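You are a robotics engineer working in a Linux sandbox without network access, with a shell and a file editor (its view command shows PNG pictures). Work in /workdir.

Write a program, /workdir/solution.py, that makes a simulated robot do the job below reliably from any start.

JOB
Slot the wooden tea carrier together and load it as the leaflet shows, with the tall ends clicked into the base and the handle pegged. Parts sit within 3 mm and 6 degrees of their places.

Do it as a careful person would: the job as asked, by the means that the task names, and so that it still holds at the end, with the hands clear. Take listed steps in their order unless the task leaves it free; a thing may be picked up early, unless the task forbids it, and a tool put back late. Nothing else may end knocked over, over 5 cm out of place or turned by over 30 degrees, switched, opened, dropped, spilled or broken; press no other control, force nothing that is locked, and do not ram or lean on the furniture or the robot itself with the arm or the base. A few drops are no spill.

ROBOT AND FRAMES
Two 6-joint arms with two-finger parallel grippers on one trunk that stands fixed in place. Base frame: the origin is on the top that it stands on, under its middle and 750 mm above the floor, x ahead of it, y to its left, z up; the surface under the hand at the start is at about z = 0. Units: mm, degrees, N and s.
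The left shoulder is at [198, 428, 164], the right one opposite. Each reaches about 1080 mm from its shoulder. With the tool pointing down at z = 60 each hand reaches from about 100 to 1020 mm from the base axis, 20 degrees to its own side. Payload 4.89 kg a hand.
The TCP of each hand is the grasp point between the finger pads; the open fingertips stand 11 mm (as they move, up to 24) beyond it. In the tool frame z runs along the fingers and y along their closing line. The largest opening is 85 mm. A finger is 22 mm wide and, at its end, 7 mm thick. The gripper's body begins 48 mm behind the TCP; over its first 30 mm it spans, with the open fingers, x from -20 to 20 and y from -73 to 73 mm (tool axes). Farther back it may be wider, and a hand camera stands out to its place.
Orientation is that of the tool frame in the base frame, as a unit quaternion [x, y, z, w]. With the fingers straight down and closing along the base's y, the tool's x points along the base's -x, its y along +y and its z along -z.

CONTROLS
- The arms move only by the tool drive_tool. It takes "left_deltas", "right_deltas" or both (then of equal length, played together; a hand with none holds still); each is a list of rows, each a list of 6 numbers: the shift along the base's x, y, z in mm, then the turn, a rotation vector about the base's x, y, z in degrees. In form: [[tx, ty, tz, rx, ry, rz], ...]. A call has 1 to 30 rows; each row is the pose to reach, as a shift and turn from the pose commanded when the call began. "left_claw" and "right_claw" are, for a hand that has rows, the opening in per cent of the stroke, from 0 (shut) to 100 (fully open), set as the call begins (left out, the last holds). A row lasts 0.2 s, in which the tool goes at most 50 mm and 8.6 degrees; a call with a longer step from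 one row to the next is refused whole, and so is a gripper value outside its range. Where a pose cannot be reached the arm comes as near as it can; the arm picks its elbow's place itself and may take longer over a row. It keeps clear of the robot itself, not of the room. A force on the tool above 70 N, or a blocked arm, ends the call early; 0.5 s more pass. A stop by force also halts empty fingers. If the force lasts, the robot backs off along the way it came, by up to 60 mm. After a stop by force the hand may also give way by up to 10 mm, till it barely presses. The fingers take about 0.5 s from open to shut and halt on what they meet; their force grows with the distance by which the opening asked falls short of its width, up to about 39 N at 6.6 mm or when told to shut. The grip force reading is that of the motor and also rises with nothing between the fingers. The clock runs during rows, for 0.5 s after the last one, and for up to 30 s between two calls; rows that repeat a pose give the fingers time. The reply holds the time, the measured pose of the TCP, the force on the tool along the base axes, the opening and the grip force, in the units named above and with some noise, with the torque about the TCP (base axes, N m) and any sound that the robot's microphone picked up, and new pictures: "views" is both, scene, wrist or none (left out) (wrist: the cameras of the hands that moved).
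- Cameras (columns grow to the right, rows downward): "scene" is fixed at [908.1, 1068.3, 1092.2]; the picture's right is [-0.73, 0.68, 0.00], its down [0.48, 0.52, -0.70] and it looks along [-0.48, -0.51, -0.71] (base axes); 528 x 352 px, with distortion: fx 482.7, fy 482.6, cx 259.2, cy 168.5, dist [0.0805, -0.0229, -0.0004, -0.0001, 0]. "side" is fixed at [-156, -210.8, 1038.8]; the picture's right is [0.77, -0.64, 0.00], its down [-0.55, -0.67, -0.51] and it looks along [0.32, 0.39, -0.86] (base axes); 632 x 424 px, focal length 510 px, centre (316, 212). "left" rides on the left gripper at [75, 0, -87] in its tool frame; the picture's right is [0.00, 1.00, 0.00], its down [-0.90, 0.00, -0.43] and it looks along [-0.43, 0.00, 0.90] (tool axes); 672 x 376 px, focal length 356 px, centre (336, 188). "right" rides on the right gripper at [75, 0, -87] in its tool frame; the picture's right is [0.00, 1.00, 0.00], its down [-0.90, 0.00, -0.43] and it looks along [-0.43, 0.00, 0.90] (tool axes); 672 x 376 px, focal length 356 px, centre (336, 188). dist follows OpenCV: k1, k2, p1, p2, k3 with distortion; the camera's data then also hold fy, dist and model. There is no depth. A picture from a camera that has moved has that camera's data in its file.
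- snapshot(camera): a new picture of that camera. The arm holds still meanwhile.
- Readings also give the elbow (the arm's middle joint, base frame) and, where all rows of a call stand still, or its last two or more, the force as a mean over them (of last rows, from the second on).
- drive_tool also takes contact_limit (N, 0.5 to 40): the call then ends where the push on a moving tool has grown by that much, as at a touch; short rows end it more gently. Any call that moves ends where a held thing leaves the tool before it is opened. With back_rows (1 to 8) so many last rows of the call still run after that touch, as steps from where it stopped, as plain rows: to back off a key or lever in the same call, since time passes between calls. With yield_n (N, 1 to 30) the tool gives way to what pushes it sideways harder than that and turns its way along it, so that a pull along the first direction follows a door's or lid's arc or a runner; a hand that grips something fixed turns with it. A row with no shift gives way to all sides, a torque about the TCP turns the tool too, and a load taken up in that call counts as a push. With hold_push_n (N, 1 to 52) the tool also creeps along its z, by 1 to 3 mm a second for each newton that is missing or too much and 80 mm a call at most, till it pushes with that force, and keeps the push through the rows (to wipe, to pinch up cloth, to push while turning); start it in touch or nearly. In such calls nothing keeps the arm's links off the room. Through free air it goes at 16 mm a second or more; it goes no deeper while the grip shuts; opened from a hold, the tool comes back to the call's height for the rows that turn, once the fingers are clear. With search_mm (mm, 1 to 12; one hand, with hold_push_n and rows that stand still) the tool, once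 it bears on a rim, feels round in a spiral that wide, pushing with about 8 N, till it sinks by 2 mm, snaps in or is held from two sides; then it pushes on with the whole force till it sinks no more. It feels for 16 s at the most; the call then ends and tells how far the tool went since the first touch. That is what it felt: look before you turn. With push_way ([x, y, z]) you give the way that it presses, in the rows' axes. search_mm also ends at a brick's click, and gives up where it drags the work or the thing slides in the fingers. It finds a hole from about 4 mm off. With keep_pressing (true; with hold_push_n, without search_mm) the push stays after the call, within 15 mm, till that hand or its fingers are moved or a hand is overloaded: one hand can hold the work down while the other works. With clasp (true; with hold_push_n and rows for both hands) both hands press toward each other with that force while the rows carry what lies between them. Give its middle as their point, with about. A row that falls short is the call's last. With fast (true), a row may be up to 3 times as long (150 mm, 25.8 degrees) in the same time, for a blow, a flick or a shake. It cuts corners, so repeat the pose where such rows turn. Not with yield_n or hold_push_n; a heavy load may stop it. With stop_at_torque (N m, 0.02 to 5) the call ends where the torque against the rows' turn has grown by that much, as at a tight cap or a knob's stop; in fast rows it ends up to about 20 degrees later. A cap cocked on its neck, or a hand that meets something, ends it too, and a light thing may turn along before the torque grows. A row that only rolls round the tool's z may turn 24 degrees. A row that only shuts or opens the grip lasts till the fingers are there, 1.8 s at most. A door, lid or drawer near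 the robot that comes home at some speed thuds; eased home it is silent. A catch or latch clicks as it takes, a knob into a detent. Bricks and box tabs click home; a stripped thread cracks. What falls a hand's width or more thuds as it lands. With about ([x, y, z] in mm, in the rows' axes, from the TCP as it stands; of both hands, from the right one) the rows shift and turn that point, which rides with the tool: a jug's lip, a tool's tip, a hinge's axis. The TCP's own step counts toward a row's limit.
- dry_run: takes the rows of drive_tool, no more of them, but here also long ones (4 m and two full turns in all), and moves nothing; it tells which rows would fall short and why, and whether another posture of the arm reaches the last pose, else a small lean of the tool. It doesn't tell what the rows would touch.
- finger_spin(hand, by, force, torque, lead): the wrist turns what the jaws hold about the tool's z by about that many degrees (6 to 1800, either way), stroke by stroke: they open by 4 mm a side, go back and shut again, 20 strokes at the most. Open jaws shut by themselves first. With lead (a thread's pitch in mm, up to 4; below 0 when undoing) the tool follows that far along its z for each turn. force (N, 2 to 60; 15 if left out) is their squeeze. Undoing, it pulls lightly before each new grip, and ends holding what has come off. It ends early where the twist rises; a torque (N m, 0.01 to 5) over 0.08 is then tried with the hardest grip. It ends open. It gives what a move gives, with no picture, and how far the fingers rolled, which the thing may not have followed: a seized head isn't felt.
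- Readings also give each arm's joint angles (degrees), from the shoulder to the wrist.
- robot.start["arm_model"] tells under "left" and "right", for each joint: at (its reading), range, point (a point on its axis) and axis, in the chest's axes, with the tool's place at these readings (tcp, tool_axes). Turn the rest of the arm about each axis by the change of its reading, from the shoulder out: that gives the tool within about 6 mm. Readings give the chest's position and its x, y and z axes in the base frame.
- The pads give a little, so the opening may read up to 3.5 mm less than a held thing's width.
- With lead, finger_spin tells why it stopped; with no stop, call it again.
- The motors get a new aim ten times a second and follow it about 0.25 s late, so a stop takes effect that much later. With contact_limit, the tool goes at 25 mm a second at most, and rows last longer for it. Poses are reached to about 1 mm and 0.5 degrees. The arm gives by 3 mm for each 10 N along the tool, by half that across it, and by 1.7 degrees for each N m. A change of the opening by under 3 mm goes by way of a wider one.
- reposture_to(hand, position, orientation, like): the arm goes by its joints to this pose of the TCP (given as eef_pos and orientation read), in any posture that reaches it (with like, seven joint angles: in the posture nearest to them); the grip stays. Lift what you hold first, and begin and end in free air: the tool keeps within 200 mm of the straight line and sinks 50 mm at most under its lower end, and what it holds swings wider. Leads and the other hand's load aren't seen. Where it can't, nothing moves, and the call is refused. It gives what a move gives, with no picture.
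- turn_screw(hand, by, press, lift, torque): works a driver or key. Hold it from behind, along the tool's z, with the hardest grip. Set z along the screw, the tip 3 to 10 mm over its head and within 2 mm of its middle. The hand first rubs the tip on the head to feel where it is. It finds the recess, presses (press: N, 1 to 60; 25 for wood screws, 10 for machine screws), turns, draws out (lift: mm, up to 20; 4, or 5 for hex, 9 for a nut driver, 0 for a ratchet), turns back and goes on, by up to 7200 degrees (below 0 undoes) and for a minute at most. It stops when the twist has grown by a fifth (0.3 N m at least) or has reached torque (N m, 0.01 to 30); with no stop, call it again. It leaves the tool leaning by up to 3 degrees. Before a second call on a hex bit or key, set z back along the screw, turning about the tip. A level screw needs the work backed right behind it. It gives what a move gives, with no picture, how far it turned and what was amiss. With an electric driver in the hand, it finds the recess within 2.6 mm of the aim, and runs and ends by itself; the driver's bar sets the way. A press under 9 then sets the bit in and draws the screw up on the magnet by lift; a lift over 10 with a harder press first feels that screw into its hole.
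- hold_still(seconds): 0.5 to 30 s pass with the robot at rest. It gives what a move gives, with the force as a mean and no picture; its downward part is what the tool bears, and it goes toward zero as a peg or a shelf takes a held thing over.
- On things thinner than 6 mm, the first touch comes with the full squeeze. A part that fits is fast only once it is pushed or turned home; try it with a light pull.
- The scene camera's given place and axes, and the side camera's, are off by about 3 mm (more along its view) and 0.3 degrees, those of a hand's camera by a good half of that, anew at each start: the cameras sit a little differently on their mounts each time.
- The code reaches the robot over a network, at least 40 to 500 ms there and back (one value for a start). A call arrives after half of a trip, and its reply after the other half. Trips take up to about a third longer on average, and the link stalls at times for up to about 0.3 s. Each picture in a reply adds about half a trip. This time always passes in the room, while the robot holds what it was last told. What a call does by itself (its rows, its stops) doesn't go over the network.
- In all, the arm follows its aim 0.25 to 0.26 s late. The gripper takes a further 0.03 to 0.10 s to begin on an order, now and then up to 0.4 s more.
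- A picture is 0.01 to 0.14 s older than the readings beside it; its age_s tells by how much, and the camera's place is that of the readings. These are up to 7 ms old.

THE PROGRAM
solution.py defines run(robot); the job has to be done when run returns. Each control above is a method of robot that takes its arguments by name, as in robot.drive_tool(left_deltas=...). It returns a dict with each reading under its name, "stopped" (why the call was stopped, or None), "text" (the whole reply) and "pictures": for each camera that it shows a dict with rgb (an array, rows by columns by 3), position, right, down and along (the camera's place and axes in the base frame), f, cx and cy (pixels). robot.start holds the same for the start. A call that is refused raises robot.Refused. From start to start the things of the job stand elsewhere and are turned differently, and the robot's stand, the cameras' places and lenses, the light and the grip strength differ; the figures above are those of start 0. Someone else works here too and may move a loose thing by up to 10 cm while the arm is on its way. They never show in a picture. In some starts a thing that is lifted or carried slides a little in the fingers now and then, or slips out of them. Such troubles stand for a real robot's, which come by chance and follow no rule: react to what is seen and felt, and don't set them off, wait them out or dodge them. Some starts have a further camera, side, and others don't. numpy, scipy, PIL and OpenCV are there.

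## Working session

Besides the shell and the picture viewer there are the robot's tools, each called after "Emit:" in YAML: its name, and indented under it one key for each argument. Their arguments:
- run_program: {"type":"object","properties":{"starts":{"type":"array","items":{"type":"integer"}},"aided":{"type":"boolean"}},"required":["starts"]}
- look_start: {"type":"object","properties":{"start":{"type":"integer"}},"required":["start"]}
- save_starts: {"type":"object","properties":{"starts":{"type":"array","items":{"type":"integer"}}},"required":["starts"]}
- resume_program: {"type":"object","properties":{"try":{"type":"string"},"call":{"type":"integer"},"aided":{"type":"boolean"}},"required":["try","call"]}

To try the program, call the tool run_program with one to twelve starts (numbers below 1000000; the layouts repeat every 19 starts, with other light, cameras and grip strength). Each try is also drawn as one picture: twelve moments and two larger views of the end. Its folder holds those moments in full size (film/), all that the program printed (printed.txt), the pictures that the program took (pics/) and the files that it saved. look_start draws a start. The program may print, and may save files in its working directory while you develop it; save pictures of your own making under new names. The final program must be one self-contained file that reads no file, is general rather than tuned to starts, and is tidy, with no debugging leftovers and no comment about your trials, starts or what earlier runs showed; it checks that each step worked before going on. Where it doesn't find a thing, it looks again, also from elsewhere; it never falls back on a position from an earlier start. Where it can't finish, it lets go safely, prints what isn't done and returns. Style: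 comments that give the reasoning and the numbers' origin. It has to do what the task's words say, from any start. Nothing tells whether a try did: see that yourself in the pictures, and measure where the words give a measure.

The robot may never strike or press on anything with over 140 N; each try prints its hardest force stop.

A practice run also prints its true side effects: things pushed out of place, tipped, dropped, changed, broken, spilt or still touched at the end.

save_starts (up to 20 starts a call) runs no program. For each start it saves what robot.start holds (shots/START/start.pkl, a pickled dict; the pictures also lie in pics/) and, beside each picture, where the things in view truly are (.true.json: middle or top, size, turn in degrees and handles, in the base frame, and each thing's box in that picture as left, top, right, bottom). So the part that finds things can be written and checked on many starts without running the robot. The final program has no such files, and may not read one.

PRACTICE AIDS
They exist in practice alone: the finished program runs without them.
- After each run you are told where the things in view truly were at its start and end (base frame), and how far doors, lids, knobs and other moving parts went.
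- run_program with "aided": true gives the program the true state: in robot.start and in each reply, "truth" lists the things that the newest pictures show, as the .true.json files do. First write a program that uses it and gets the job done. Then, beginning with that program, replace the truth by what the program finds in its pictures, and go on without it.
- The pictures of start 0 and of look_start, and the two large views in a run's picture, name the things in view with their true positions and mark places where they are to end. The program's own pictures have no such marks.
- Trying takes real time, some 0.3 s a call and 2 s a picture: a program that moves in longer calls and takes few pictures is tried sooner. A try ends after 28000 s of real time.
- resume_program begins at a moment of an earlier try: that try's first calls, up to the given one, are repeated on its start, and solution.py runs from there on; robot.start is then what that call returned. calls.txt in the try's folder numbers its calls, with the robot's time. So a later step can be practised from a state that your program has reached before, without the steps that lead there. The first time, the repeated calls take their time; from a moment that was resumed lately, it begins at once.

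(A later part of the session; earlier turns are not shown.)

```bash
cd /workdir; (nohup dev/kall.sh $(seq 0 18) > /tmp/kall.txt 2>&1 &); cat src/h_job.py | sed -n 1,360p
```

```text
# ---------------------------------------------------------------------------------------------
# The job
# ---------------------------------------------------------------------------------------------

CELL_X, CELL_Y = 76.0, 37.0  # the middles of the cells between the boards
BAR_LEVEL = GROOVE_FLOOR + WINDOW - 8  # the windows' sill
CARRIER_TOP = GROOVE_FLOOR + 134
FACES = 149 + END_GROOVE + 4, 149 - END_GROOVE + 4  # how far from home the bar meets the tall ends
ORDER = [TALL_END] * 2 + [CROSS] * 2 + [CENTRE] + [RAIL] * 2 + [BAR] + [PEG] * 2 + [CUP] * 4 + [POT, CREAMER, LID]
PUSH = {TALL_END: 16, CROSS: 8, CENTRE: 10, RAIL: 10, LID: 3}  # the catch takes at 9 N
FAIR = 150     # the cost of a plan above which other ways are tried first
PATIENCE = 10  # troubles in a row before the work is given up


def places_for(shape, carrier):
    """The places of a kind of part, as the leaflet shows them. Each way starts where the part
    is still some 10 mm clear of everything, for it to be measured there."""
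    base = carrier[0]

    def host(kind):
        return next(thing for thing in carrier if thing.shape is kind)

    def from_above(on, at, *heights, **options):
        return Place(on, at, [moved(at, height * Z) for height in heights], **options)

    def past_bar(on, at, height, last=6):
        """A 55 mm thing would graze the bar, so it keeps 4 mm further out till it is below."""
        _, y, foot = (inv(base.pose) @ on.pose @ at)[:3, 3]
        out = 4 * np.sign(y) * on.pose[:3, :3].T @ base.pose[:3, 1]
        under = BAR_LEVEL - 4 - foot - height
        return Place(on, at, [moved(at, shift) for shift in (
            out + (CARRIER_TOP + 10 - foot) * Z, out + under * Z, (under - 3) * Z, last * Z)])

    far = 1 if base.pose[0, 1] > 0 else -1  # the side of the carrier away from the robot
    if shape in (TALL_END, CROSS):
        groove = END_GROOVE if shape is TALL_END else CROSS_GROOVE
        return [from_above(base, pose(x, 0, GROOVE_FLOOR, 90), 24, 15) for x in (-groove, groove)]
    if shape is CENTRE:  # it has 2 mm of room at either end between the tall ends
        return [from_above(base, pose(0, 0, BASE_TOP), CARRIER_TOP + 12 - BASE_TOP, 46)]
    if shape is RAIL:
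        return [from_above(base, pose(0, y, BASE_TOP), 56, 46) for y in (-RAIL_NOTCH, RAIL_NOTCH)]
    if shape is BAR:  # from either end, 1 mm above the sills
        at = pose(0, 0, BAR_LEVEL)
        return [Place(base, at, [moved(at, (FACES[0] + 15) * end * X + Z)], drop=1) for end in (-1, 1)]
    if shape is PEG:  # once half its shaft is in, it drops home by itself
        return [from_above(host(BAR), pose(x, 0, 14 - PEG_SHAFT), 46, cost=cost, drop=drop)
                for x in (-PEG_HOLE, PEG_HOLE) for cost, drop in ((0, 0), (15, 11))]
    if shape is CUP:
        return [past_bar(base, pose(x, y, BASE_TOP), 68) for x in (-CELL_X, CELL_X) for y in (-CELL_Y, CELL_Y)]
    if shape is POT:
        return [past_bar(base, pose(0, far * CELL_Y, BASE_TOP), 58)]
    if shape is CREAMER:  # the spout points outward
        return [past_bar(base, pose(0, -far * CELL_Y, BASE_TOP, -90 * far), 42)]
    return [past_bar(host(POT), pose(z=58 - 6.5), 10, 11)]  # the lid's plug sinks 6.5 mm into the pot


class Hands:
    """The single moves: taking a thing up, fitting it into its place, and letting it go."""

    def __init__(self, rig, eyes):
        self.rig, self.eyes = rig, eyes
        self.watchers = []  # the arms whose cameras are on the joint that is being made

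    def arrive(self, arm, runs_of, group):
        """Takes the hand to the start of its runs, and finds the things that they lead to."""
        def start():
            return runs_of()[0].poses[0]

        self.rig.travel(arm, start(), runs_of())
        if group and (not self.eyes.locate(arm, group) or norm(delta(arm.tool, start())) > 15):
            self.rig.travel(arm, start(), runs_of())

    def grasp(self, plan, runs_of):
        """Shuts the fingers on a thing, after a last look from just short of it. Returns the
        thing's pose in the tool frame."""
        rig, arm, thing = self.rig, plan.arm, plan.thing
        rig.open(arm, plan.grip.come)
        self.arrive(arm, runs_of, thing.group)
        rig.line(arm, moved(plan.entry, max(arm.tool[2, 3] - plan.entry[2, 3], 0) * Z), plan.entry)
        views = [self.eyes.look(arm)]
        if not self.eyes.confirm(thing.group, views, 3) and not thing.fallen:  # that may lie half hidden
            raise Missing(thing.group)
        if len(thing.group) > 1:  # it has some play in its rack or its place
            fit(views, [Body([thing], [1, 1, 0, 0, 0, 1] if thing.shape.round else [0.3, 0.3, 0, 1, 0, 0.2])],
                rig.things)
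        return self.shut_on(plan)

    def shut_on(self, plan):
        """Goes by feel from the entry to the grasp and shuts the fingers; backs off if that fails."""
        rig, arm, thing, grip = self.rig, plan.arm, plan.thing, plan.grip
        rig.settle(arm, plan.entry, within=0.8)
        entry, grasp = arm.aim, plan.grasp
        try:
            if rig.feel(arm, grasp @ inv(plan.entry) @ entry, 5) and norm(delta(arm.tool, grasp)[:3]) > 2:
                raise Trouble(f"the fingers met something on their way to the {thing.name}")
            rig.drive(arm, [arm.aim], 0)
            if abs(arm.gap - grip.width) > (4 if thing.shape.round else 2.5):
                raise Trouble(f"the fingers shut to {arm.gap:.0f} mm on the {thing.name}, not to {grip.width:.0f}")
        except Trouble:
            rig.open(arm, grip.come)
            rig.feel(arm, entry, 8, 8)
            raise
        # The pads centre the thing and square it to themselves; the rest stays as it was seen.
        return twist(untwist(inv(arm.tool) @ grasp) * (1, 0, 1, 0, 1, 0)) @ inv(grip.tool)

    def take(self, plan):
        rig, arm, thing = self.rig, plan.arm, plan.thing
        grip = self.grasp(plan, lambda: plan.taking(rig.touching(thing)))
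        way_out = plan.way_out @ inv(plan.grasp) @ arm.aim
        arm.hold(thing, grip)
        thing.leave()
        rig.line(arm, way_out, speed=15)
        rig.line(arm, lifted(arm.aim, arm.gap, arm.load))

    def hand_over(self, give, take):
        """One hand holds a thing out; the other looks at it and takes it."""
        rig, giver, taker, thing = self.rig, give.arm, take.arm, give.thing
        self.arrive(giver, give.putting, [])
        rig.open(taker, take.grip.come)
        views = self.watch(give) + self.watch(give, from_above=True)
        self.measure(give, [self.eyes.look(giver)] + views)
        for back in (SLANT, 0):
            # Its own camera alone tells the taker where the thing is by its own readings.
            fit(views, [Body([thing], [2] * 6, thing.pose @ pose(*thing.shape.middle))], rig.things)
            giver.grip = inv(giver.tool) @ thing.pose
            run = Run([take.entry @ pose(z=-back), take.grasp], take.grip.come)
            if rig.room_for(taker, [run], giver.bare_balls(giver.q, give.grip.come)[0]) < -4:
                raise NoWay(f"the {thing.name} is not held so that the {taker.name} hand can take it")
            if back:
                rig.travel(taker, run.poses[0], alone=True)
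                views.append(self.eyes.look(taker))
        rig.line(taker, take.entry)
        taker.hold(thing, self.shut_on(take))
        giver.held = None
        rig.open(giver, give.grip.come)
        rig.line(giver, giver.aim @ pose(z=-SLANT), speed=15)

    def watch(self, plan, from_above=False):
        """A list with the other hand's picture of the held part and its joint. The holding hand's
        own camera lies in the plane in which a part can slide between the pads, and sees little
        of that."""
        arm, thing = plan.arm, plan.thing
        points = np.vstack([apply(thing.pose, thing.shape.box), apply(plan.goal, thing.shape.middle)])
        if thing.shape is PEG:  # only its shaft shows from the side
            points = apply(thing.pose, beads((0, 0, 12), (0, 0, -20), 8))
        if thing.shape is BAR:  # from its leading half to the tall end ahead
            ahead = (plan.goal[:3, 3] - plan.way()[0][:3, 3]) @ thing.pose[:3, 0]
            points = apply(thing.pose, [(x * np.sign(ahead), y, z) for x in (30, 230)
                                        for y in (-40, 40) for z in (-60, 20)])
        across = np.degrees(np.arctan2(arm.tool[1, 1], arm.tool[0, 1]))
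        downs, headings = ((80, 70, 60, 45), (90, 270)) if from_above else ((35, 45, 55), (0, 180))
        views = self.eyes.view_of([self.rig.other(arm)], points, (280, 340, 400, 470), downs,
                                  across + np.array(headings), [thing], plan.putting())
        self.watchers = [arm] + [view.arm for view in views]
        return views

    def pictures(self):
        return [self.eyes.look(arm) for arm in self.watchers]

    def measure(self, plan, views, pushed=0):
        """Fits the held part and what it goes into together, to views of both; the first is the
        holding hand's. What the cameras and the arms' readings are off by then drops out. The
        carrier may have been pushed lengthwise by so many mm."""
        things, arm, held, host = self.rig.things, plan.arm, plan.thing, plan.place.host
        mounts = mounts_for(views, arm)
        play = 1.5 if held.shape in CROCKERY else 0.15  # a round wall rocks between flat pads
        swing = 3 if len(views) > 1 or held.shape in BOARDS else 0.5
        slide = 3 if len(views) > 1 or held.shape is not PEG else 0.2  # dark between the pads
        part = Body([held], [slide, play, slide, play, swing, 0.15], arm.tool)
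        bodies = [] if host is GROUND else [levelled([thing for thing in host.group if thing is not held])]
        if pushed:
            scan(views[1:] or views, bodies[0], things, [pushed, 4, 0, 0, 0, 2])
        if bodies:
            fit(views, bodies, things, mounts, (3, 2))
        if slide > 1:
            find_in_hand(views, part, things)
        fit(views, [*bodies, part], things, mounts, (3, 2, 1, 0.5))
        if host.shape in (BAR, POT):  # these lie loose in the carrier
            fit(views, [Body([host], [3, 1 if host.shape is BAR else 3, 0.3, 0.1, 0.1, 0.3])], things)
        arm.grip = inv(arm.tool) @ held.pose

    def clicked(self, plan):
        """Whether the held part is a tall end whose catch has taken."""
        host = plan.place.host
        return (plan.thing.shape is TALL_END and host.shape is BASE
                and self.rig.clicks > sum(thing.shape is TALL_END for thing in host.group))

    def lower(self, plan):
        """Lowers the held part into its place by feel. Returns whether it got home."""
        rig, arm, shape = self.rig, plan.arm, plan.thing.shape
        way, foot = plan.tools()[:-1], arm.grip[:3, 3]
        joint = shape in PUSH and plan.place.host is not GROUND

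        def short():
            return plan.thing.pose[2, 3] - plan.goal[2, 3]

        if shape in (CENTRE, *CROCKERY) and len(way) > 1:
            rig.settle(arm, way[0], foot, 0.8)
        if any(rig.feel(arm, tool, 2.5) for tool in way[1:]):  # a harder touch turns it in the pads
            return False
        rig.settle(arm, way[-1], foot, 0.5)
        touched = rig.feel(arm, moved(arm.aim, -(short() + 8) * Z), 5 if joint else 2.5, 2)
        if not joint:
            return touched and short() < 8  # whatever else it could stand on is much higher
        search = {"search_mm": 3} if short() > 2.5 else {}
        rig.drive(arm, [arm.aim] * (2 if search else 5), hold_push_n=PUSH[shape], push_way=[0, 0, -1], **search)
        if shape is TALL_END and plan.place.host.shape is BASE:
            return self.clicked(plan)
        if short() < 6:  # it may have slid in the pads instead of going in
            self.measure(plan, self.pictures())
        return short() < 3 and tilt_of(inv(plan.goal) @ plan.thing.pose) < (4 if shape is LID else 1.5)

    def slide(self, plan):
        """Slides the bar through both windows in stages. A miss would push the light carrier
        along almost unfelt, so each stage is looked at, from the side and from above."""
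        rig, arm, misses = self.rig, plan.arm, 0
        for _ in range(14):
            start, home = plan.tools()
            home = moved(home, plan.place.drop * Z)
            way = unit(home[:3, 3] - start[:3, 3])
            short = (home[:3, 3] - arm.tool[:3, 3]) @ way
            if short < 3 or misses > 3:
                if abs(short) < 3:
                    rig.settle(arm, home)
                return misses <= 3
            tip = apply(arm.grip, (149 * np.sign(plan.thing.pose[:3, 0] @ way), 0, 7))
            face = next((face for face in FACES if -9 < short - face < 6), None)
            if face:  # it has not gone in
                misses, stop = misses + 1, face + 12
            else:
                rig.settle(arm, moved(home, -short * way), tip)
                stops = FACES[0] - 15, 150, FACES[1] + 12, FACES[1] - 15
                stop = next((stop for stop in stops if stop < short - 8), 0)
            rig.feel(arm, moved(arm.aim, (short - stop) * way), 3, 1.5 if stop + 15 in FACES else 6)
            views = self.watch(plan, from_above=True) + self.watch(plan)
            self.measure(plan, [self.eyes.look(arm)] + views, pushed=16)
        return False

    def peg(self, plan):
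        """Tries for the hole in hops, first along the pads, where the peg may have slid. Rubbing
        about for it would drag the bar along."""
        rig, arm = self.rig, plan.arm
        start, home = plan.tools()
        along, height = unit(np.cross(home[:3, 1], Z)), start[2, 3] - home[2, 3]
        for a, b in ((0, 0), (3, 0), (-3, 0), (0, 2.2), (0, -2.2), (6, 0), (-6, 0)):
            above = moved(home, a * along + b * np.cross(Z, along) + height * Z)
            if not rig.feel(arm, above, 3):
                rig.settle(arm, above, arm.grip[:3, 3], 0.6)
                # 8 N let the tip's chamfer find the hole; the rest of the way is free.
                rig.feel(arm, moved(arm.aim, (PEG_SHAFT - 12 - height) * Z), 8, 2)
            short = arm.tool[2, 3] - home[2, 3]
            if short < PEG_SHAFT - 9:
                if not plan.place.drop:
                    rig.feel(arm, moved(arm.aim, -(short + 4) * Z), 4, 2)
                return True
            height = short + 4
            rig.line(arm, moved(arm.aim, 4 * Z))
        return False

    def back_out(self, plan):
        """Takes the held part back along its way, by feel."""
        *way, home = plan.tools()
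        for tool in way[::-1]:
            if norm(tool[:3, 3] - home[:3, 3]) > norm(plan.arm.tool[:3, 3] - home[:3, 3]) + 1:
                self.rig.feel(plan.arm, tool, 6, 8)

    def put(self, plan):
        """Takes the held part to the start of its way, measures it there and fits it, a few times
        if need be."""
        rig, arm, thing, host = self.rig, plan.arm, plan.thing, plan.place.host
        fitting = self.lower
        if host.group[0].shape is BASE:
            fitting = {BAR: self.slide, PEG: self.peg}.get(thing.shape, fitting)
        self.arrive(arm, plan.putting, [] if host is GROUND else host.group)
        # It may have slid down in the pads by some 20 mm, so the end of its descent is felt.
        start = plan.tools()[0]
        rig.line(arm, moved(start, np.clip(arm.tool[2, 3] - start[2, 3], 0, 18) * Z), speed=30)
        for _ in range(3):
            if rig.feel(arm, plan.tools()[0], 3, 6) and not self.clicked(plan):
                rig.feel(arm, moved(arm.aim, 10 * Z), 3)
            if self.clicked(plan):
                break
            views = self.watch(plan, from_above=True) if fitting == self.slide else []
            views += self.watch(plan)
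            self.measure(plan, [self.eyes.look(arm)] + views)
            if rig.room_for(arm, plan.putting()) < rig.least_slack(arm):
                raise NoWay(f"there is no room to put the {thing.name} in as it is held")
            if fitting(plan):
                break
            self.back_out(plan)
        else:
            raise Trouble(f"the {thing.name} does not go into its place")
        thing.pose, thing.fallen = plan.goal, tilt_of(plan.goal) > 1
        if host is not GROUND:
            thing.join(host)
        self.let_go(plan)

    def let_go(self, plan):
        rig, arm = self.rig, plan.arm
        arm.held = None
        rig.open(arm, plan.grip.go)
        rig.line(arm, moved(arm.aim, 30 * Z), speed=10)
        rig.line(arm, lifted(arm.aim, arm.gap))

    def draw(self, plan, load):
        """Grasps a thing where it stands, and slides it to its goal along with the rest of the load."""
        rig, arm = self.rig, plan.arm
        hold = self.grasp(plan, plan.putting)
        start, target = arm.tool, plan.goal @ inv(hold)
        target[2, 3] = start[2, 3]
        if not rig.feel(arm, target @ inv(start) @ arm.aim, 12, 3):  # the carrier slides at under 6 N
            rig.settle(arm, target, hold[:3, 3])
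        change = arm.tool @ inv(start)
        for thing in load:
            thing.pose = change @ thing.pose
        levelled(plan.thing.group)
        self.let_go(plan)

    def centre(self, plan, locate):
        """Slides a piece of crockery to the middle of its place. It shifts as the pads shut on it,
        so it is watched meanwhile; locate(thing, views) tells where it stands."""
        rig, arm, thing = self.rig, plan.arm, plan.thing
        arm.hold(thing, self.grasp(plan, plan.putting))
        try:
            self.watch(plan)
            for _ in range(3):
                locate(thing, self.pictures())
                arm.grip, off = inv(arm.tool) @ thing.pose, inv(thing.pose) @ plan.goal
                turn = yaw_of(off) if thing.shape is CREAMER else 0
                if norm(off[:2, 3]) < 0.7 and abs(turn) < 1.5:
                    break
                target = moved(thing.pose @ pose(yaw=turn), (plan.goal - thing.pose)[:3, 3] * (1, 1, 0))
                rig.feel(arm, target @ inv(thing.pose) @ arm.aim, 6, 2)
        finally:
            self.let_go(plan)

    def press(self, plan):
        """Presses a tall end back into its catch, with shut fingers on its top."""
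        rig, arm = self.rig, plan.arm
        rig.drive(arm, [arm.aim], 0)
        self.arrive(arm, plan.putting, plan.thing.group)
        rig.line(arm, moved(plan.grasp, 8 * Z))
        if rig.feel(arm, moved(arm.aim, -14 * Z), 4, 2):
            rig.drive(arm, [arm.aim] * 5, hold_push_n=12, push_way=[0, 0, -1])
        rig.line(arm, lifted(arm.aim, 0))

    def peg_top(self, plan):
        """How far the top of a peg is above its proper height, as the shut fingers feel it."""
        rig, arm = self.rig, plan.arm
        tips = apply(arm.aim, [(x, 0, fingertip(0)) for x in (-9, 9)])
        lowest = tips[tips[:, 2] < tips[:, 2].min() + 2].mean(0)
        tool = moved(arm.aim, apply(plan.goal, (0, 0, 50)) - lowest)
        rig.drive(arm, [arm.aim], 0)
        rig.line(arm, moved(tool, (arm.aim[2, 3] - tool[2, 3]) * Z))
        rig.feel(arm, moved(tool, -8 * Z), 3, 2)
        height = arm.tool[2, 3] - tool[2, 3]
        rig.line(arm, lifted(arm.aim, 0))
        return height
```

```bash
cd /workdir; cat src/h_job.py | sed -n 360,700p
```

```text
        return height

    def rise(self):
        """After a trouble, takes both hands straight up into free air, by feel."""
        for arm in self.rig.arms:
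            for _ in range(3):
                top = lifted(arm.tool, arm.gap, arm.load)
                if top[2, 3] < arm.tool[2, 3] + 8 or not self.rig.feel(arm, top, 8, 8):
                    break


class Job:
    """Works through the leaflet, and finds a way on after each trouble."""

    def __init__(self, robot):
        self.rig = Rig(robot)
        self.eyes, self.planner = Eyes(self.rig), Planner(self.rig)
        self.hands = Hands(self.rig, self.eyes)
        self.plan, self.puts = None, 0  # the plan in hand, and the tries to put its thing down
        self.places = {}  # for each thing in the carrier, its place in the base's frame
        self.errors = {}  # for those that lie loose in it, how far off they were last seen
        self.mended = collections.Counter()  # how often each thing was pressed or set right
        self.lost = []    # what is Missing and has to be found again
        self.inspected = False

    @property
    def carrier(self):
        return next((thing.group for thing in self.rig.things if thing.shape is BASE), [])

    @property
    def holder(self):
        return next((arm for arm in self.rig.arms if arm.held), None)

    def fitted(self, *shapes):
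        return [thing for thing in self.carrier if thing.shape in shapes]

    def loose(self, shape):
        return [thing for thing in self.rig.things if thing.shape is shape and thing not in self.carrier]

    def to_do(self):
        """The parts that are not yet in the carrier, in the leaflet's order."""
        shapes = list(ORDER)
        for thing in self.carrier[1:]:
            shapes.remove(thing.shape)
        return shapes

    def to_mend(self):
        """The things in the carrier that need a hand again, the least tried first. Which tall
        end has let go cannot be heard. Half the tolerance is left for the error of seeing."""
        ends = self.fitted(TALL_END)
        things = ends if self.rig.clicks < len(ends) else []
        things += [thing for thing, error in self.errors.items() if error > 0.55]
        return sorted((thing for thing in things if self.mended[thing] < 3), key=self.mended.__getitem__)

    def free_places(self, shape):
        return [place for place in places_for(shape, self.carrier)
                if all(norm((place.pose - thing.pose)[:3, 3]) > 25 for thing in self.fitted(shape))]

    # --- the steps ---

    def step(self):
        if self.lost:
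            self.recover()
        elif self.holder:
            self.put_down()
        elif self.to_mend():
            self.mend(self.to_mend()[0])
        elif self.to_do():
            self.take_next()
        else:
            self.inspect()

    def recover(self):
        """Finds what is missing. A part may have dropped back into its rack, or into its place."""
        missing, thing = self.lost[0], self.lost[0].group[0]
        places = self.free_places(thing.shape) if self.to_do()[:1] == [thing.shape] else []
        self.eyes.find_again(missing.group, missing.region,
                             [place.pose for place in places + self.planner.slots(thing)])
        self.lost.pop(0)
        limits = (3, 3, 3, 4, 1, 3) if thing.shape in BOARDS else (5, 5, 5, UPRIGHT, UPRIGHT, 15)
        for place, turn in itertools.product(places, same_looking(thing.shape)):
            if np.all(np.abs(untwist(inv(place.pose @ turn) @ thing.pose)) < limits):
                thing.pose, thing.fallen = place.pose @ turn, False
                thing.join(place.host)
                self.places[thing] = self.places.get(place.host, HERE) @ place.at @ turn
                if thing.shape in (BAR, *CROCKERY):
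                    self.review(thing, self.both_sides([thing]))
                print(f"The {thing.name} has dropped into its place.")
                return

    def take_next(self):
        shape = self.to_do()[0]
        # The first tall end is a handle by which the carrier can be drawn to a better place.
        if len(self.carrier) == 2 and not self.roomy(0) and self.shift_carrier(lambda: self.roomy(12)):
            return
        things, places = self.loose(shape), self.free_places(shape)
        fallen = [thing for thing in things if thing.fallen]
        tiers = [(ROOMY, FAIR), (NEAR_ROBOT, FAIR), (NEAR_ROBOT, np.inf)] + [(BRUSHING, np.inf)] * bool(fallen)
        for self.planner.margins, bound in tiers:
            plan = next(filter(None, self.planner.ways_up(things, places, bound)), None)
            if plan:
                self.plan, self.puts = plan, 0
                self.hands.take(plan)
                return
        self.planner.margins = ROOMY
        if not self.shift_carrier(lambda: self.planner.choose(things, self.free_places(shape))
                                  or self.planner.choose(fallen, None)):
            raise NoWay(f"no hand can bring the {shape.name} to its place")
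        self.lost += [Missing([thing]) for thing in fallen if not self.holder]  # it may have leant on the carrier

    def roomy(self, spare):
        """Whether the arms can work round the carrier where it stands. A shoulder sweeps 222 mm
        wide at its height, and the bar needs a free way to one of the tall ends."""
        rig, (bar,) = self.rig, self.loose(BAR)
        corners = [(a * x, b * y, 0) for x, y in ((114, 28), (149, 9)) for a in (-1, 1) for b in (-1, 1)]
        corners = apply(self.carrier[0].pose, corners)[:, :2]
        if min(norm(corners - arm.hub[:2]).min() for arm in rig.arms) < 222 + spare:
            return False
        with rig.imagining(without=[thing for shape in BOARDS for thing in self.loose(shape)]):
            places = [place for place in self.free_places(BAR) if gaps_to(
                KEEP_OUT + rig.things, Thing(BAR, place.host.pose @ place.way[0]).balls[None])[0] > 6 + spare / 2]
            return places and any(self.planner.best_put(arm, bar, grip, places)[1] for arm in rig.arms
                                  for grip in grips_for(BAR) if grip.cost < 10 and grip.tool[0, 3] < -100)

    def shift_carrier(self, good):
        """Draws the carrier to the nearest pose that is `good`, or else first takes a piece of
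        crockery out of the way. Returns whether it could."""
        rig, planner, base = self.rig, self.planner, self.carrier[0]
        others = [thing for thing in rig.things if thing not in self.carrier]
        crockery = [thing for thing in others if thing.shape in CROCKERY and not thing.fallen]
        fixed = KEEP_OUT + [thing for thing in others if thing not in crockery]
        body, start, options = Body(self.carrier), base.pose, []
        handles = self.fitted(RAIL if self.fitted(BAR) else TALL_END)  # the bar is in the way at the ends
        for end, far, heading, yaw in itertools.product(handles, (15, 30, 50, 75, 100, 130, 160),
                                                        range(0, 360, 30), (0, -12, 12, -25, 25, -40, 40)):
            shift = pose(*far * pose(yaw=heading)[:2, 0], 0, yaw)
            way = sweep([end.pose, start @ shift @ self.places[end]], 20, 8) @ inv(self.places[end])
            balls = np.array([Thing(BASE, T).balls for T in way])

            def blocks(things, margin):
                gaps = gaps_to(things, balls)
                return gaps.min() < min(gaps[0], 10) - 0.5 or gaps[-1] < min(gaps[0], margin) - 0.5

            if not blocks(fixed, 12):
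                in_way = [thing for thing in crockery if blocks([thing], 25)]
                options.append((far + 3 * abs(yaw) + 150 * len(in_way), end, shift, way, in_way))
        patience = 80  # each test of a pose may take a few seconds
        for _, end, shift, way, in_way in sorted(options, key=lambda option: option[0]):
            with rig.imagining(without=in_way):
                body.place(way[-1])
                worth_it = good()
                body.place(start)
                plan = worth_it and planner.in_place(end, base, shift @ self.places[end], grips_for(end.shape))
            patience -= len(self.carrier) > 2
            if plan and in_way:
                with rig.imagining(besides=[Thing(BASE, T) for T in way]):
                    spots = planner.spots(in_way[0])
                plan = spots and planner.choose(in_way[:1], spots)
            if plan:
                self.plan, self.puts = plan, 0
                if in_way:
                    self.hands.take(plan)
                else:
                    self.hands.draw(plan, self.carrier)
                    self.eyes.locate(plan.arm, self.carrier)
                    print("The carrier is drawn to where the arms have room.")
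            if plan or not patience:
                return bool(plan)
        return False

    def put_down(self):
        """Takes the held thing where it was meant to go; if that has failed, the next best way."""
        arm, plans, thing = self.holder, [self.plan], self.holder.held
        if self.puts or self.plan.place is None:
            due = self.to_do()[:1] == [thing.shape]
            ways = self.planner.ways_down(arm, self.plan.grip, self.free_places(thing.shape) if due else [], self.puts)
            plans = next(filter(None, ways), None)
        self.puts += 1
        if plans is None:
            raise Trouble(f"there is no room to put the {thing.name} down")
        self.plan = plans[0]
        if len(plans) > 1:
            try:
                self.hands.hand_over(*plans)
            finally:
                if self.holder is not arm:
                    self.plan, self.puts = plans[1], 0
            print(f"The {thing.name} is handed over.")
            return
        self.hands.put(self.plan)
        if thing in self.carrier:
            self.check(self.plan)
        elif thing.fallen:  # it will have toppled
            self.lost.append(Missing([thing]))

    def mend(self, thing):
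        """Presses a tall end home again, or slides a loose thing to the middle of its place."""
        self.mended[thing] += 1
        grips = touches() if thing.shape is TALL_END else grips_for(thing.shape)
        self.plan = self.planner.in_place(thing, self.carrier[0], self.places[thing], grips)
        if self.plan and thing.shape is TALL_END:
            self.hands.press(self.plan)
        elif self.plan and thing.shape is BAR:
            self.hands.draw(self.plan, [thing, *self.riders(thing)])
            self.review(thing, self.both_sides([thing]))
        elif self.plan:
            self.hands.centre(self.plan, self.error_of)
            self.review(thing, self.hands.pictures())

    # --- the checks ---

    def riders(self, thing):
        """What moves along with a thing in the carrier."""
        return self.fitted({BAR: PEG, POT: LID, LID: POT}.get(thing.shape))

    def check(self, plan):
        """Makes sure that the part just let go sits in its place. The boards were seen in their
        joints while they were held, and cannot leave them."""
        thing, host = plan.thing, plan.place.host
        self.places[thing] = self.places.get(host, HERE) @ plan.place.at @ plan.turn_out
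        if thing.shape is PEG:
            height = self.hands.peg_top(plan)
            if abs(height) > 4:
                thing.leave()
                raise Missing([thing], f"the peg's top is felt {height:+.0f} mm off its height")
        elif thing.shape not in BOARDS:
            self.review(thing, self.hands.pictures())
        print(f"The {thing.name} is in its place.")

    def error_of(self, thing, views):
        """How far a thing that lies loose in the carrier is off its place, as a share of the 3 mm
        and 6 degrees allowed; None if the views do not show it near there."""
        things, base = self.rig.things, self.carrier[0]
        fit(views, [levelled(self.carrier)], things, mounts_for(views, views[0].arm), (3, 2, 1, 0.5))
        goal, spout = base.pose @ self.places[thing], thing.shape is CREAMER
        body = Body([thing], [3, 3, 0.3, 0.1, 0.1, 5 if spout else 0.3], riders=self.riders(thing))
        body.place(goal)
        scan(views, body, things, [8, 2 if thing.shape is BAR else 8, 0, 0, 0, 20 * spout])
        fit(views, [body], things)
        off = inv(goal) @ thing.pose
        if support(views, [thing], things) > PRESENT:
            return max(norm(off[:3, 3]) / 3, abs(yaw_of(off)) / 6)
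        body.place(goal)
        return None

    def review(self, thing, views):
        """Notes how well a loose thing sits. Bad news has to be borne out by a view of its own."""
        error = self.error_of(thing, views)
        for extra, downs in enumerate(((75, 85, 60), (50, 40, 60))):
            if error is None or error > 0.55 and not extra:
                views = views + self.eyes.close_view([thing], downs)
                error = self.error_of(thing, views)
        self.errors[thing] = error
        if error is None:
            del self.errors[thing]
            thing.leave()
            raise Missing([thing], f"the {thing.name} is not seen in its place")

    def both_sides(self, things):
        across = yaw_of(self.carrier[0].pose) + 90
        return [view for turn in (0, 180) for view in self.eyes.close_view(things, (62, 72, 52), [across + turn])]

    def inspect(self):
        """Looks the loaded carrier over."""
        views = self.both_sides(self.carrier)
        if not self.eyes.confirm(self.carrier, views[:1]):
            raise Missing(self.carrier)
        for thing in self.fitted(BAR, CUP, CREAMER, LID):  # the lid hides the pot, and tells for it
            self.review(thing, views)
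        self.inspected = True

    # --- the whole ---

    def learn_from(self, trouble):
        """What is missing has to be found, and a pose that gave trouble is shunned. A loose thing
        that the fingers have fumbled may have fallen over."""
        plan = self.plan
        if isinstance(trouble, Missing):
            self.lost.append(trouble)
        elif plan and not self.lost and not self.holder:
            self.planner.shunned.append((plan.arm, plan.grasp))
            if not isinstance(trouble, NoWay) and len(plan.thing.group) == 1:
                plan.thing.fallen = True
                self.lost.append(Missing([plan.thing]))
        elif plan and not self.lost and plan.place:
            self.planner.shunned.append((plan.arm, plan.tools()[-1]))

    def work(self):
        self.eyes.survey()
        troubles, least_left, shaken = 0, len(ORDER), False
        while self.to_do() or self.to_mend() or not self.inspected:
            try:
                if shaken:
                    self.hands.rise()
                shaken = False
                self.step()
            except Trouble as trouble:
                print(f"Trouble: {trouble}.")
                troubles, shaken = troubles + 1, True
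                if troubles > PATIENCE:
                    raise
                self.learn_from(trouble)
            if len(self.to_do()) < least_left:
                troubles, least_left = 0, len(self.to_do())

    def finish(self):
        """Puts down what is still held, takes the hands clear and tells what is not done."""
        for _ in range(4):
            try:
                self.hands.rise()
                if self.holder:
                    self.puts = 4
                    self.put_down()
                break
            except Trouble as trouble:
                print(f"Trouble: {trouble}.")
        left = [f"{shape.name} not in its place" for shape in self.to_do()]
        left += [f"{thing.name} off its place" for thing, error in self.errors.items() if error > 1]
        if self.rig.clicks < len(self.fitted(TALL_END)):
            left.append("a tall end not clicked in")
        if not left and not self.inspected:
            left.append("the last look at the carrier")
        print("Not done: " + ", ".join(left) + "." if left else "The carrier is assembled and loaded.")


def run(robot):
    job = Job(robot)
    try:
        job.work()
    except Exception as trouble:  # whatever it was, the hands still have to let go safely
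        print(f"Giving up: {trouble}.")
    job.finish()
```

```bash
cd /workdir; cat src/g_plan.py
```

```text
# ---------------------------------------------------------------------------------------------
# Choosing a hand and a grip for a move from the table to a place
# ---------------------------------------------------------------------------------------------

LEAN_COSTS = {0: 0, 15: 6, 30: 14, 45: 24, 60: 36, 75: 50}
SLANT = 50.0  # how far a hand goes along its fingers where it cannot come straight down

# Margins to things and to the robot for picking up. Next to a column, the robot's own guard has the
# last word. To what has fallen the fingers may brush past other things, for they go by feel.
ROOMY, NEAR_ROBOT, BRUSHING = (1.5, ROBOT_MARGIN), (1.5, 18.0), (-1.5, 18.0)


class Grip:
    """The tool's pose in a thing's frame, the width between the pads there, and the openings
    to come and to go with. The cheaper grips are preferred.

    With `slant` the hand comes along its fingers; with `inside` one of them goes into the thing.
    A `rough` grip does for picking up, but not for fitting.
    """

    def __init__(self, cost, tool, width, come, go, slant=False, inside=False, rough=False):
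        self.cost, self.tool, self.width, self.come, self.go = cost, tool, width, come, go
        self.slant, self.inside, self.rough = slant, inside, rough


def leans(most):
    """(cost, lean) up to the given one, either way."""
    return [(cost, side * lean) for lean, cost in LEAN_COSTS.items() if lean <= most
            for side in ((1, -1) if lean else (1,))]


def pinch(x, y, yaw, lean, floor, top, width):
    """The tool pose that has the pads' lowest corner at the height `floor`, and the part of
    the 22 mm pads that is below `top` centred on (x, y)."""
    side, rise = np.sign(lean) or 1, (top - floor) / 2
    sine, cosine = np.sin(np.radians(abs(lean))), np.cos(np.radians(lean))
    # Where the pads' section at half that height begins and ends, from the corner toward the wrist.
    ends = (max(-rise * cosine / (sine + 1e-9), (rise * sine - 22) / cosine), rise * sine / cosine)
    tool = tool_at(0, 0, 0, 0, lean)
    corner = apply(tool, (11 * side, 0, fingertip(width)))
    return pose(x, y, 0, yaw) @ moved(tool, (side * np.mean(ends), 0, floor) - corner)


@functools.cache
def grips_for(shape):
    """The grips by which a part can be fitted."""
    def on_board(floor, places):
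        return [Grip(cost + abs(x) / 4, pinch(x, 0, yaw, lean, floor, floor + 30, 8), 8, 24, 16)
                for x in places for yaw in (0, 180) for cost, lean in leans(30)]

    def on_wall(radius, top, width):
        """One finger inside. Its flat pad bridges the wall's curve, which adds 2.7 mm."""
        return [Grip(cost + extra, pinch(0, radius - width / 2, yaw, lean, top - depth, top, width),
                     width, 22, 13, inside=True)
                for extra, depth in ((0, 18), (3, 13)) for yaw in (0, 180) for cost, lean in leans(15)]

    def across(extra, floor, top, width, x=0, yaw=0, room=18):
        return [Grip(extra + cost, pinch(x, 0, yaw, lean, floor, top, width), width, width + room, width + 9)
                for cost, lean in leans(60)]

    def by_tips(floor, top, width):
        """Keeps the hand as far as can be from what stands behind the thing."""
        return [Grip(20 + cost, pinch(-5 * np.sign(lean), 0, 0, lean, floor, top, width), width,
                     width + 18, width + 9, slant=True) for cost, lean in leans(75) if abs(lean) >= 45]

    if shape is TALL_END:  # the pads bear above and below the window
        return on_board(94, [0])
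    if shape is CROSS:     # the tips stay 8 mm above the rack
        return on_board(21, [0, -37, 37])
    if shape in (CENTRE, RAIL):
        return on_board(18, [0, -12, 12] + ([-76, 76] if shape is RAIL else []))
    if shape is BAR:       # by the 31 mm that stay outside the tall end, or by the middle
        return [Grip(cost + extra, pinch(x, 0, yaw, lean, floor, 14, 18), 18, 34, 28)
                for extra, floor in ((0, -2), (10, 2))  # on its rack, or on the table
                for x in (-137, 0) for yaw in (0, 180) for cost, lean in leans(30)]
    if shape is PEG:       # off the pads' middle, which else would rub on the tall end
        # A hand that takes a lying peg leans one way then, and the other way at the hole.
        lying = [Grip(40 + abs(lean - 45), inv(LYING) @ pinch(4, 0, yaw, side * lean, 1.5, 15, 15), 15, 30, 24)
                 for yaw, side in ((0, -1), (180, 1)) for lean in (45, 35, 55)]
        return across(0, 27, 50, 15, -3) + across(0, 27, 50, 15, 3) + by_tips(27, 50, 15) + lying
    if shape is CUP:       # fingers round a cup would meet the tall end or the bar
        return on_wall(27.5, 68, 5.9) + across(10, 47, 68, 55) + by_tips(47, 68, 55)
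    if shape is POT:
        return on_wall(27, 58, 6.2) + across(10, 37, 58, 54) + by_tips(37, 58, 54)
    if shape is CREAMER:   # beside the spout; at an angle, and opened less, where it is tight
        return [grip for yaw in (0, 180) for turn in (0, -22, 22, -44, 44)
                for grip in across(abs(turn) / 3, 53, 74, 43, yaw=yaw + turn, room=18 - abs(turn) / 5.5)]
    return across(0, 12.5, 27, 15) + by_tips(12.5, 27, 15)


def swept(tools, gap):
    """Half of the hand's balls at each of the tool poses."""
    balls = hand_balls(round(gap))[::2]
    return np.vstack([np.c_[apply(tool, balls[:, :3]), balls[:, 3]] for tool in tools])


@functools.cache
def takers(shape):
    """The proper grips with their turns, and the hand's balls for each."""
    options = list(itertools.product(grips_for(shape), same_looking(shape)[::3 if shape.round else 1]))
    balls = [swept([turn @ grip.tool], grip.come) for grip, turn in options]
    return options, np.array([np.resize(some, (max(map(len, balls)), 4)) for some in balls])


def hands_apart(shape, tool, gap):
    """(gap, grip, turn) for the proper grips that leave room for a hand that holds the thing
    at `tool` and then draws back; the cheapest first."""
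    options, balls = takers(shape)
    gaps = gaps_between(balls, swept([tool, tool @ pose(z=-SLANT)], gap))
    return sorted(((gap, *option) for gap, option in zip(gaps, options) if gap > ROBOT_MARGIN + 4),
                  key=lambda option: option[1].cost - min(option[0], 50))


def sites_on(shape):
    """Where a thing that has fallen can be pinched: a frame whose y is the line on which the pads
    shut, the width there, how far the tips may reach past that line, and a cost."""
    length, _, height = shape.high
    if shape.round:
        waists = {CUP: ((52, 55), (34, 53), (14, 47)), POT: ((44, 54), (29, 54), (14, 54)),
                  CREAMER: ((60, 43), (16, 53)), LID: ((19, 15), (6, 54)), PEG: ((37, 15), (10, 7.4))}[shape]
        turns = range(0, 180 if shape is CREAMER else 1, 30)
        # From end to end, and off the pads' middle, for one that has rolled up against something.
        return ([(pose(z=z, yaw=yaw), width, (9, 4), 0) for z, width in waists for yaw in turns]
                + [(pose(z=height / 2, yaw=yaw, roll=90), height, (9, 4), 20) for yaw in turns])
    if shape is BAR:
        return [(pose(x, 0, 7, roll=roll), width, (5,), x / 10) for x in (0, 45, 90, 135)
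                for roll, width in ((0, 18), (90, 14))]
    # One that lies flat offers only its edges, 8 mm high; the tips then stay 2 mm above its bed.
    places, edge = np.linspace(0, length - 12, 7), min(height, 52)
    sites = [(pose(x, 0, z), 8, (10,), x / 10) for x in places[::2] for z in (10, edge - 10)]
    sites += [(pose(x, 0, edge / 2, roll=90), edge, (2,), x / 10) for x in places]
    return sites + [(pose(z=113, yaw=90), 48, (2,), 0), (pose(z=WINDOW), 8, (20,), 0)] * (shape is TALL_END)


@functools.cache
def rough_grips(shape):
    """Grips from all sides, for a thing that has fallen."""
    grips = []
    for site, width, bites, cost in sites_on(shape):
        endwise = shape.round and abs(site[2, 1]) > 0.9
        for yaw, lean, aside, bite in itertools.product(
                (0, 180), [0] if endwise else range(0, 360, 15), (0, -6, 6) if endwise else [0], bites):
            tool = site @ tool_at(0, 0, 0, yaw, lean) @ pose(aside, 0, bite - fingertip(width))
            balls = Arm.carried_balls(tool[None], width + 10)[0][0]
            if np.min(shape.distance(balls[:, :3]) - balls[:, 3]) > 2:
                # What stands firm is set upright if it is held from its top; else it is handed over.
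                upright = (shape in (BAR, *CROCKERY) and tool[2, 2] < -0.4 and abs(tool[2, 1]) < 0.5
                           and np.min(balls[:, 2] - balls[:, 3]) > (-3 if shape is BAR else 4))
                room = 0 if upright else max([0] + [gap for gap, _, _ in hands_apart(shape, tool, width + 18)])
                total = cost + abs(aside) + 2 * (bites[0] - bite) + (0 if upright else 20 + 1.5 * max(55 - room, 0))
                for extra, come in ((0, min(width + 18, OPEN)), (15, width + 8)):
                    grips.append(Grip(total + extra, tool, width, come, come, slant=True, rough=True))
    return grips


def touches():
    """Shut fingers on a tall end's top, as grips; some stand aside for a peg's head."""
    return [Grip(cost, pinch(0, y, yaw, lean, 134, 135, 0), 0, 0, 0) for yaw in (0, 90, 180, 270)
            for y, most in ((0, 30), (5, 0)) for cost, lean in leans(most)]


@functools.cache
def same_looking(shape):
    """The turns after which a thing is as it was."""
    if shape is CREAMER:
        return HERE[None]
    return np.array([pose(yaw=yaw) for yaw in range(0, 360, 15 if shape.round else 180)])


class Place:
    """A part's pose on its host and the poses on its way there, in the host's frame. It may be
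    let go `drop` mm above."""

    def __init__(self, host, at, way, cost=0, drop=0):
        self.host, self.at, self.way, self.cost, self.drop = host, at, way, cost, drop

    @property
    def pose(self):
        return self.host.pose @ self.at


def lifted(tool, gap, load=None):
    """The tool pose straight above from which hand and load pass over everything."""
    points = apply(tool, hand_balls(round(gap))[:, :3])
    if load:
        points = np.vstack([points, apply(tool @ load[1], load[0].balls[:, :3])])
    return moved(tool, max(OVER_ALL + 5 - points[:, 2].min(), 5) * Z)


class Plan:
    """Who takes a thing how, and to which place. The turns are from same_looking, and the margins
    are for taking it."""

    def __init__(self, arm, thing, grip, turn_in=HERE, place=None, turn_out=HERE, margins=ROOMY):
        self.arm, self.thing, self.grip = arm, thing, grip
        self.turn_in, self.place, self.turn_out = turn_in, place, turn_out
        self.slant = grip.slant or tilt_of(thing.pose) > UPRIGHT
        self.margins = margins

    @property
    def grasp(self):
        return self.thing.pose @ self.turn_in @ self.grip.tool

    @property
    def entry(self):
        """The tool's pose just short of the thing."""
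        if self.slant:
            return self.grasp @ pose(z=-SLANT)
        tips = apply(self.grasp, hand_balls(round(self.grip.come))[:, :3])[:, 2].min()
        return moved(self.grasp, (self.thing.balls[:, 2].max() + 18 - tips) * Z)

    @property
    def way_out(self):
        """Where the tool takes the thing slowly. What has dropped in from above comes out that way."""
        return moved(self.grasp, SLANT * Z) if self.thing.fallen else self.entry

    @property
    def goal(self):
        return self.place.pose @ self.turn_out

    @property
    def hold(self):
        """The thing's pose in the tool frame: as measured once it is held."""
        return self.arm.grip if self.arm.held else inv(self.grip.tool)

    def way(self):
        """The thing's poses from the start of its way to the place."""
        return [self.place.host.pose @ T @ self.turn_out for T in (*self.place.way, self.place.at)]

    def tools(self):
        return [T @ inv(self.hold) for T in self.way()]

    def taking(self, under):
        """The runs down to the thing and up with it, off the things under it."""
        thing, grip, tool, entry, out = self.thing, self.grip, self.grasp, self.entry, self.way_out
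        load, (margin, guard) = (thing.shape, inv(grip.tool)), self.margins
        return [Run([lifted(entry, grip.come), entry, tool], grip.come, None,
                    [thing] if grip.inside or not thing.fallen else [], (), margin, guard),
                Run([tool, out, lifted(out, grip.width, load)], grip.width, load, [thing], under, margin - 0.5, guard)]

    def putting(self):
        """The runs into the place and away from it."""
        *way, end = self.tools()
        end, load = moved(end, self.place.drop * Z), (self.thing.shape, self.hold)
        return [Run([lifted(way[0], self.grip.width, load), *way, end], self.grip.width, load,
                    [self.thing], self.place.host.group, margin=1.5),
                Run([end, lifted(end, self.grip.go)], self.grip.go, gripped=[self.thing], margin=1.5)]


class Planner:
    """Finds the cheapest plans, away from the tool poses at which an arm has had trouble."""

    def __init__(self, rig):
        self.rig, self.shunned, self.margins = rig, [], ROOMY

    def cheapest(self, plans, runs_of, extras, bound):
        """(cost, plan) of the best of plans that share arm, thing and grip; (inf, None) if none
        is below the bound. Short joint moves are preferred, and room to spare."""
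        def tightness(slack):
            return np.where(slack < rig.least_slack(arm), np.inf, 2.5 * np.maximum(8 - slack, 0))

        rig, arm, best = self.rig, plans[0].arm, (np.inf, None)
        post, runs = rig.post(rig.other(arm)), [runs_of(plan) for plan in plans]
        ends = [first.poses[-1] for first, _ in runs]
        angles = arm.solve(ends)
        costs = extras + 0.02 * norm(angles - arm.q) + 0.03 * np.maximum(np.abs(angles[:, 5]) - 120, 0)
        for tool in (tool for who, tool in self.shunned if who is arm):
            costs += [np.interp(norm(delta(tool, end)), (0, 25, 100, 150), (60, 20, 10, 0)) for end in ends]
        # The pose in which the two runs meet tells the least that each plan can cost.
        least, live = np.full(len(plans), np.inf), costs < bound
        if live.any():
            slack = np.min([rig.slack(arm, angles[live], run, post) for run in runs[0]], 0)
            least[live] = costs[live] + tightness(slack)
        for k in np.argsort(least):
            if least[k] >= min(bound, best[0] - 3):
                break
            cost = costs[k] + tightness(rig.room_for(arm, runs[k], post))
            if cost < min(bound, best[0]) and any(True for _ in rig.rests_for(arm, runs[k])):
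                best = cost, plans[k]
        return best

    def best_put(self, arm, thing, grip, places, bound=np.inf):
        plans = [Plan(arm, thing, grip, HERE, place, turn) for place in places
                 for turn in same_looking(thing.shape)]
        return self.cheapest(plans, Plan.putting, np.array([plan.place.cost for plan in plans]), bound)

    def choose(self, things, places, bound=np.inf):
        """The cheapest plan that takes one of the things to one of the places, or None. Without
        places, it is a plan that just picks the thing up, by a rough grip."""
        rig, best, grips_of = self.rig, None, rough_grips if places is None else grips_for
        under = {thing: rig.touching(thing) for thing in things}
        options = [(grip, thing) for thing in things for grip in grips_of(thing.shape)]
        for grip, thing in sorted(options, key=lambda option: option[0].cost):
            turns = same_looking(thing.shape)
            grasps = thing.pose @ turns @ grip.tool
            slants = np.degrees(np.arccos(np.clip(-grasps[:, 2, 2], -1, 1)))
            extras = grip.cost + np.where(slants < 80, thing.fallen * slants / 4, np.inf)
            free = extras < bound
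            if free.any():  # most grips fail by the hand alone, which is soon checked
                others = [GROUND] + [other for other in rig.things if other is not thing]
                free[free] = gaps_to(others, Arm.carried_balls(grasps[free], grip.come)[0], 2) > self.margins[0] - 1
            for arm in rig.arms if free.any() else ():
                cost, plan = self.cheapest([Plan(arm, thing, grip, turn, margins=self.margins) for turn in turns[free]],
                                           lambda plan: plan.taking(under[thing]), extras[free], bound)
                more, put = self.best_put(arm, thing, grip, places, bound - cost) if plan and places else (0, plan)
                if put:
                    plan.place, plan.turn_out = put.place, put.turn_out
                    bound, best = cost + more, plan
        return best

    def meeting(self, giver, grip, places):
        """Plans for one hand to hold its thing out in free air, and for the other to take it from
        there to one of the places; or None."""
        rig, taker, thing, own = self.rig, self.rig.other(giver), giver.held, inv(giver.grip)
        poses = twist(np.c_[rig.random.uniform((230, -200, 270), (380, 200, 380), (6000, 3)),
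                            Rotation.random(6000, rig.random).as_rotvec(degrees=True)]) @ pose(*-thing.shape.middle)
        first = giver.solve(poses @ own)
        for _, proper, turn in hands_apart(thing.shape, own, grip.come)[:10]:
            take = self.best_put(taker, thing, proper, places)[1]
            if take is None:
                continue
            take.turn_in, take.slant = turn, True
            second = taker.solve(poses @ turn @ proper.tool)
            # Both hands should point down as nearly as they can, with the wrists far from their ends.
            costs = (60 * np.maximum((poses @ own)[:, 2, 2], (poses @ turn @ proper.tool)[:, 2, 2])
                     + 0.1 * (np.abs(first[:, 5]) + np.abs(second[:, 5])) + 0.03 * norm(first - giver.q))
            for k in np.argsort(costs)[:min(40, np.isfinite(costs).sum())]:
                out, tool = poses[k] @ own, poses[k] @ turn @ proper.tool
                giving = Run([out @ pose(z=-SLANT), out], grip.come, margin=TRAVEL_MARGIN)
                taking = Run([tool @ pose(z=-2 * SLANT), tool], proper.come, margin=TRAVEL_MARGIN)
                if (rig.room_for(giver, [giving], taker.bare_balls(second[k], proper.come)[0]) > 2
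                        and rig.room_for(taker, [taking], giver.bare_balls(first[k], grip.come)[0]) > 2
                        and rig.slack(giver, first[k], partner=rig.post(taker))[0] > 10):
                    return Plan(giver, thing, grip, place=Place(GROUND, poses[k], [poses[k]])), take
        return None

    def in_place(self, thing, host, at, grips):
        """A plan to grasp a thing where it stands and take it to a pose on its host, or None."""
        place, least, best = Place(host, at, [inv(host.pose) @ thing.pose]), np.inf, None
        for grip, arm in itertools.product(sorted(grips, key=lambda grip: grip.cost), self.rig.arms):
            cost, plan = self.best_put(arm, thing, grip, [place], least - grip.cost)
            if plan:
                plan.turn_in = plan.turn_out
                least, best = cost + grip.cost, plan
        return best

    def slots(self, thing):
        """The free places for a board or the bar on its rack."""
        if thing.shape is BAR:
            return [Place(rack, pose(z=BAR_REST), [pose(z=BAR_REST + 20)])
                    for rack in self.rig.things if rack.shape is BAR_RACK]
        return [Place(rack, at, [moved(at, 26 * Z), moved(at, 18 * Z)])
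                for kit in KITS for shape, at in kit.members[1:] if shape is thing.shape
                for rack in self.rig.things if rack.shape is kit.shape
                if all(abs((inv(rack.pose) @ other.pose)[1, 3] - at[1, 3]) > 10 for other in rack.group[1:])]

    def spots(self, thing, posture=HERE, count=8):
        """Places on the open table, well within both arms' reach, where a thing can be set down."""
        shape, rig = thing.shape, self.rig
        others = [other for other in rig.things + KEEP_OUT if other is not thing]
        grid = np.array([(x, y, 0) for x in range(120, 581, 20) for y in range(-500, 601, 20)], float)
        near, far = np.sort([norm(grid[:, :2] - arm.hub[:2]) for arm in rig.arms], 0)
        reach = 0.2 * np.maximum(280 - near, 0) + 0.05 * np.maximum(far - 850, 0) + 0.01 * norm(grid - thing.middle)
        posture = moved(posture, -np.r_[apply(posture, shape.middle)[:2], apply(posture, shape.corners)[:, 2].min()])
        some = shape.balls[::1 + len(shape.balls) // 24]
        places, drop = [], 4 if shape is BAR or tilt_of(posture) > 1 else 0  # the fingers may reach lower
        for yaw in [0] if len(same_looking(shape)) > 2 and tilt_of(posture) < 1 else range(0, 360, 45):
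            centres = grid[:, None] + apply(pose(yaw=yaw) @ posture, some[:, :3])
            room = gaps_to(others, np.insert(centres, 3, some[:, 3], 2), 80)
            costs = np.where(room < 12, np.inf, 0.3 * np.maximum(70 - room, 0) + reach)
            for _ in range(count):
                k = costs.argmin()
                if np.isfinite(costs[k]):
                    at = pose(*grid[k], yaw) @ posture
                    places.append(Place(GROUND, at, [moved(at, 20 * Z)], costs[k], drop))
                    costs[norm(grid - grid[k]) < 110] = np.inf
        return places

    def relay(self, thing, places, bound):
        """A plan to a spot on the table from which another grip or hand can take a thing on."""
        spots, start = self.spots(thing), thing.pose
        for _ in range(4):
            plan = self.choose([thing], spots, bound) if spots else None
            if plan is None:
                return None
            thing.pose = plan.goal
            onward = self.choose([thing], places, bound)
            thing.pose = start
            if onward:
                return plan
            spots.remove(plan.place)
        return None

    def ways_up(self, things, places, bound):
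        """Yields plans, or None, to take one of the things toward one of the places: the simplest
        first, and what has fallen before the rest, since it may be in the way."""
        for thing in (thing for thing in things if thing.fallen):
            yield self.choose([thing], places, bound)
            yield self.choose([thing], None, bound)
        standing = [thing for thing in things if not thing.fallen]
        yield self.choose(standing, places, bound)
        yield from (self.relay(thing, places, bound) for thing in standing if thing.shape not in BOARDS)

    def ways_down(self, arm, grip, places, tries):
        """Yields lists of plans, or None, for the held thing: to one of the places, else back on
        its rack or on the table to be taken anew, else to the other hand. At last it is just laid
        down with the fingers pointing at the table."""
        def put(places):
            plan = self.best_put(arm, thing, grip, places)[1] if places else None
            return plan and [plan]

        thing = arm.held
        if tries < 2 and not grip.rough:
            yield put(places)
        if abs(grip.tool[2, 1]) < 0.5:  # else one finger would be under it
            yield put(self.slots(thing))
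            yield put([] if thing.shape in BOARDS else self.spots(thing))
        if tries < 4 and places:
            yield self.meeting(arm, grip, places)
        yield put(self.spots(thing, FINGERS_DOWN @ arm.grip))
```

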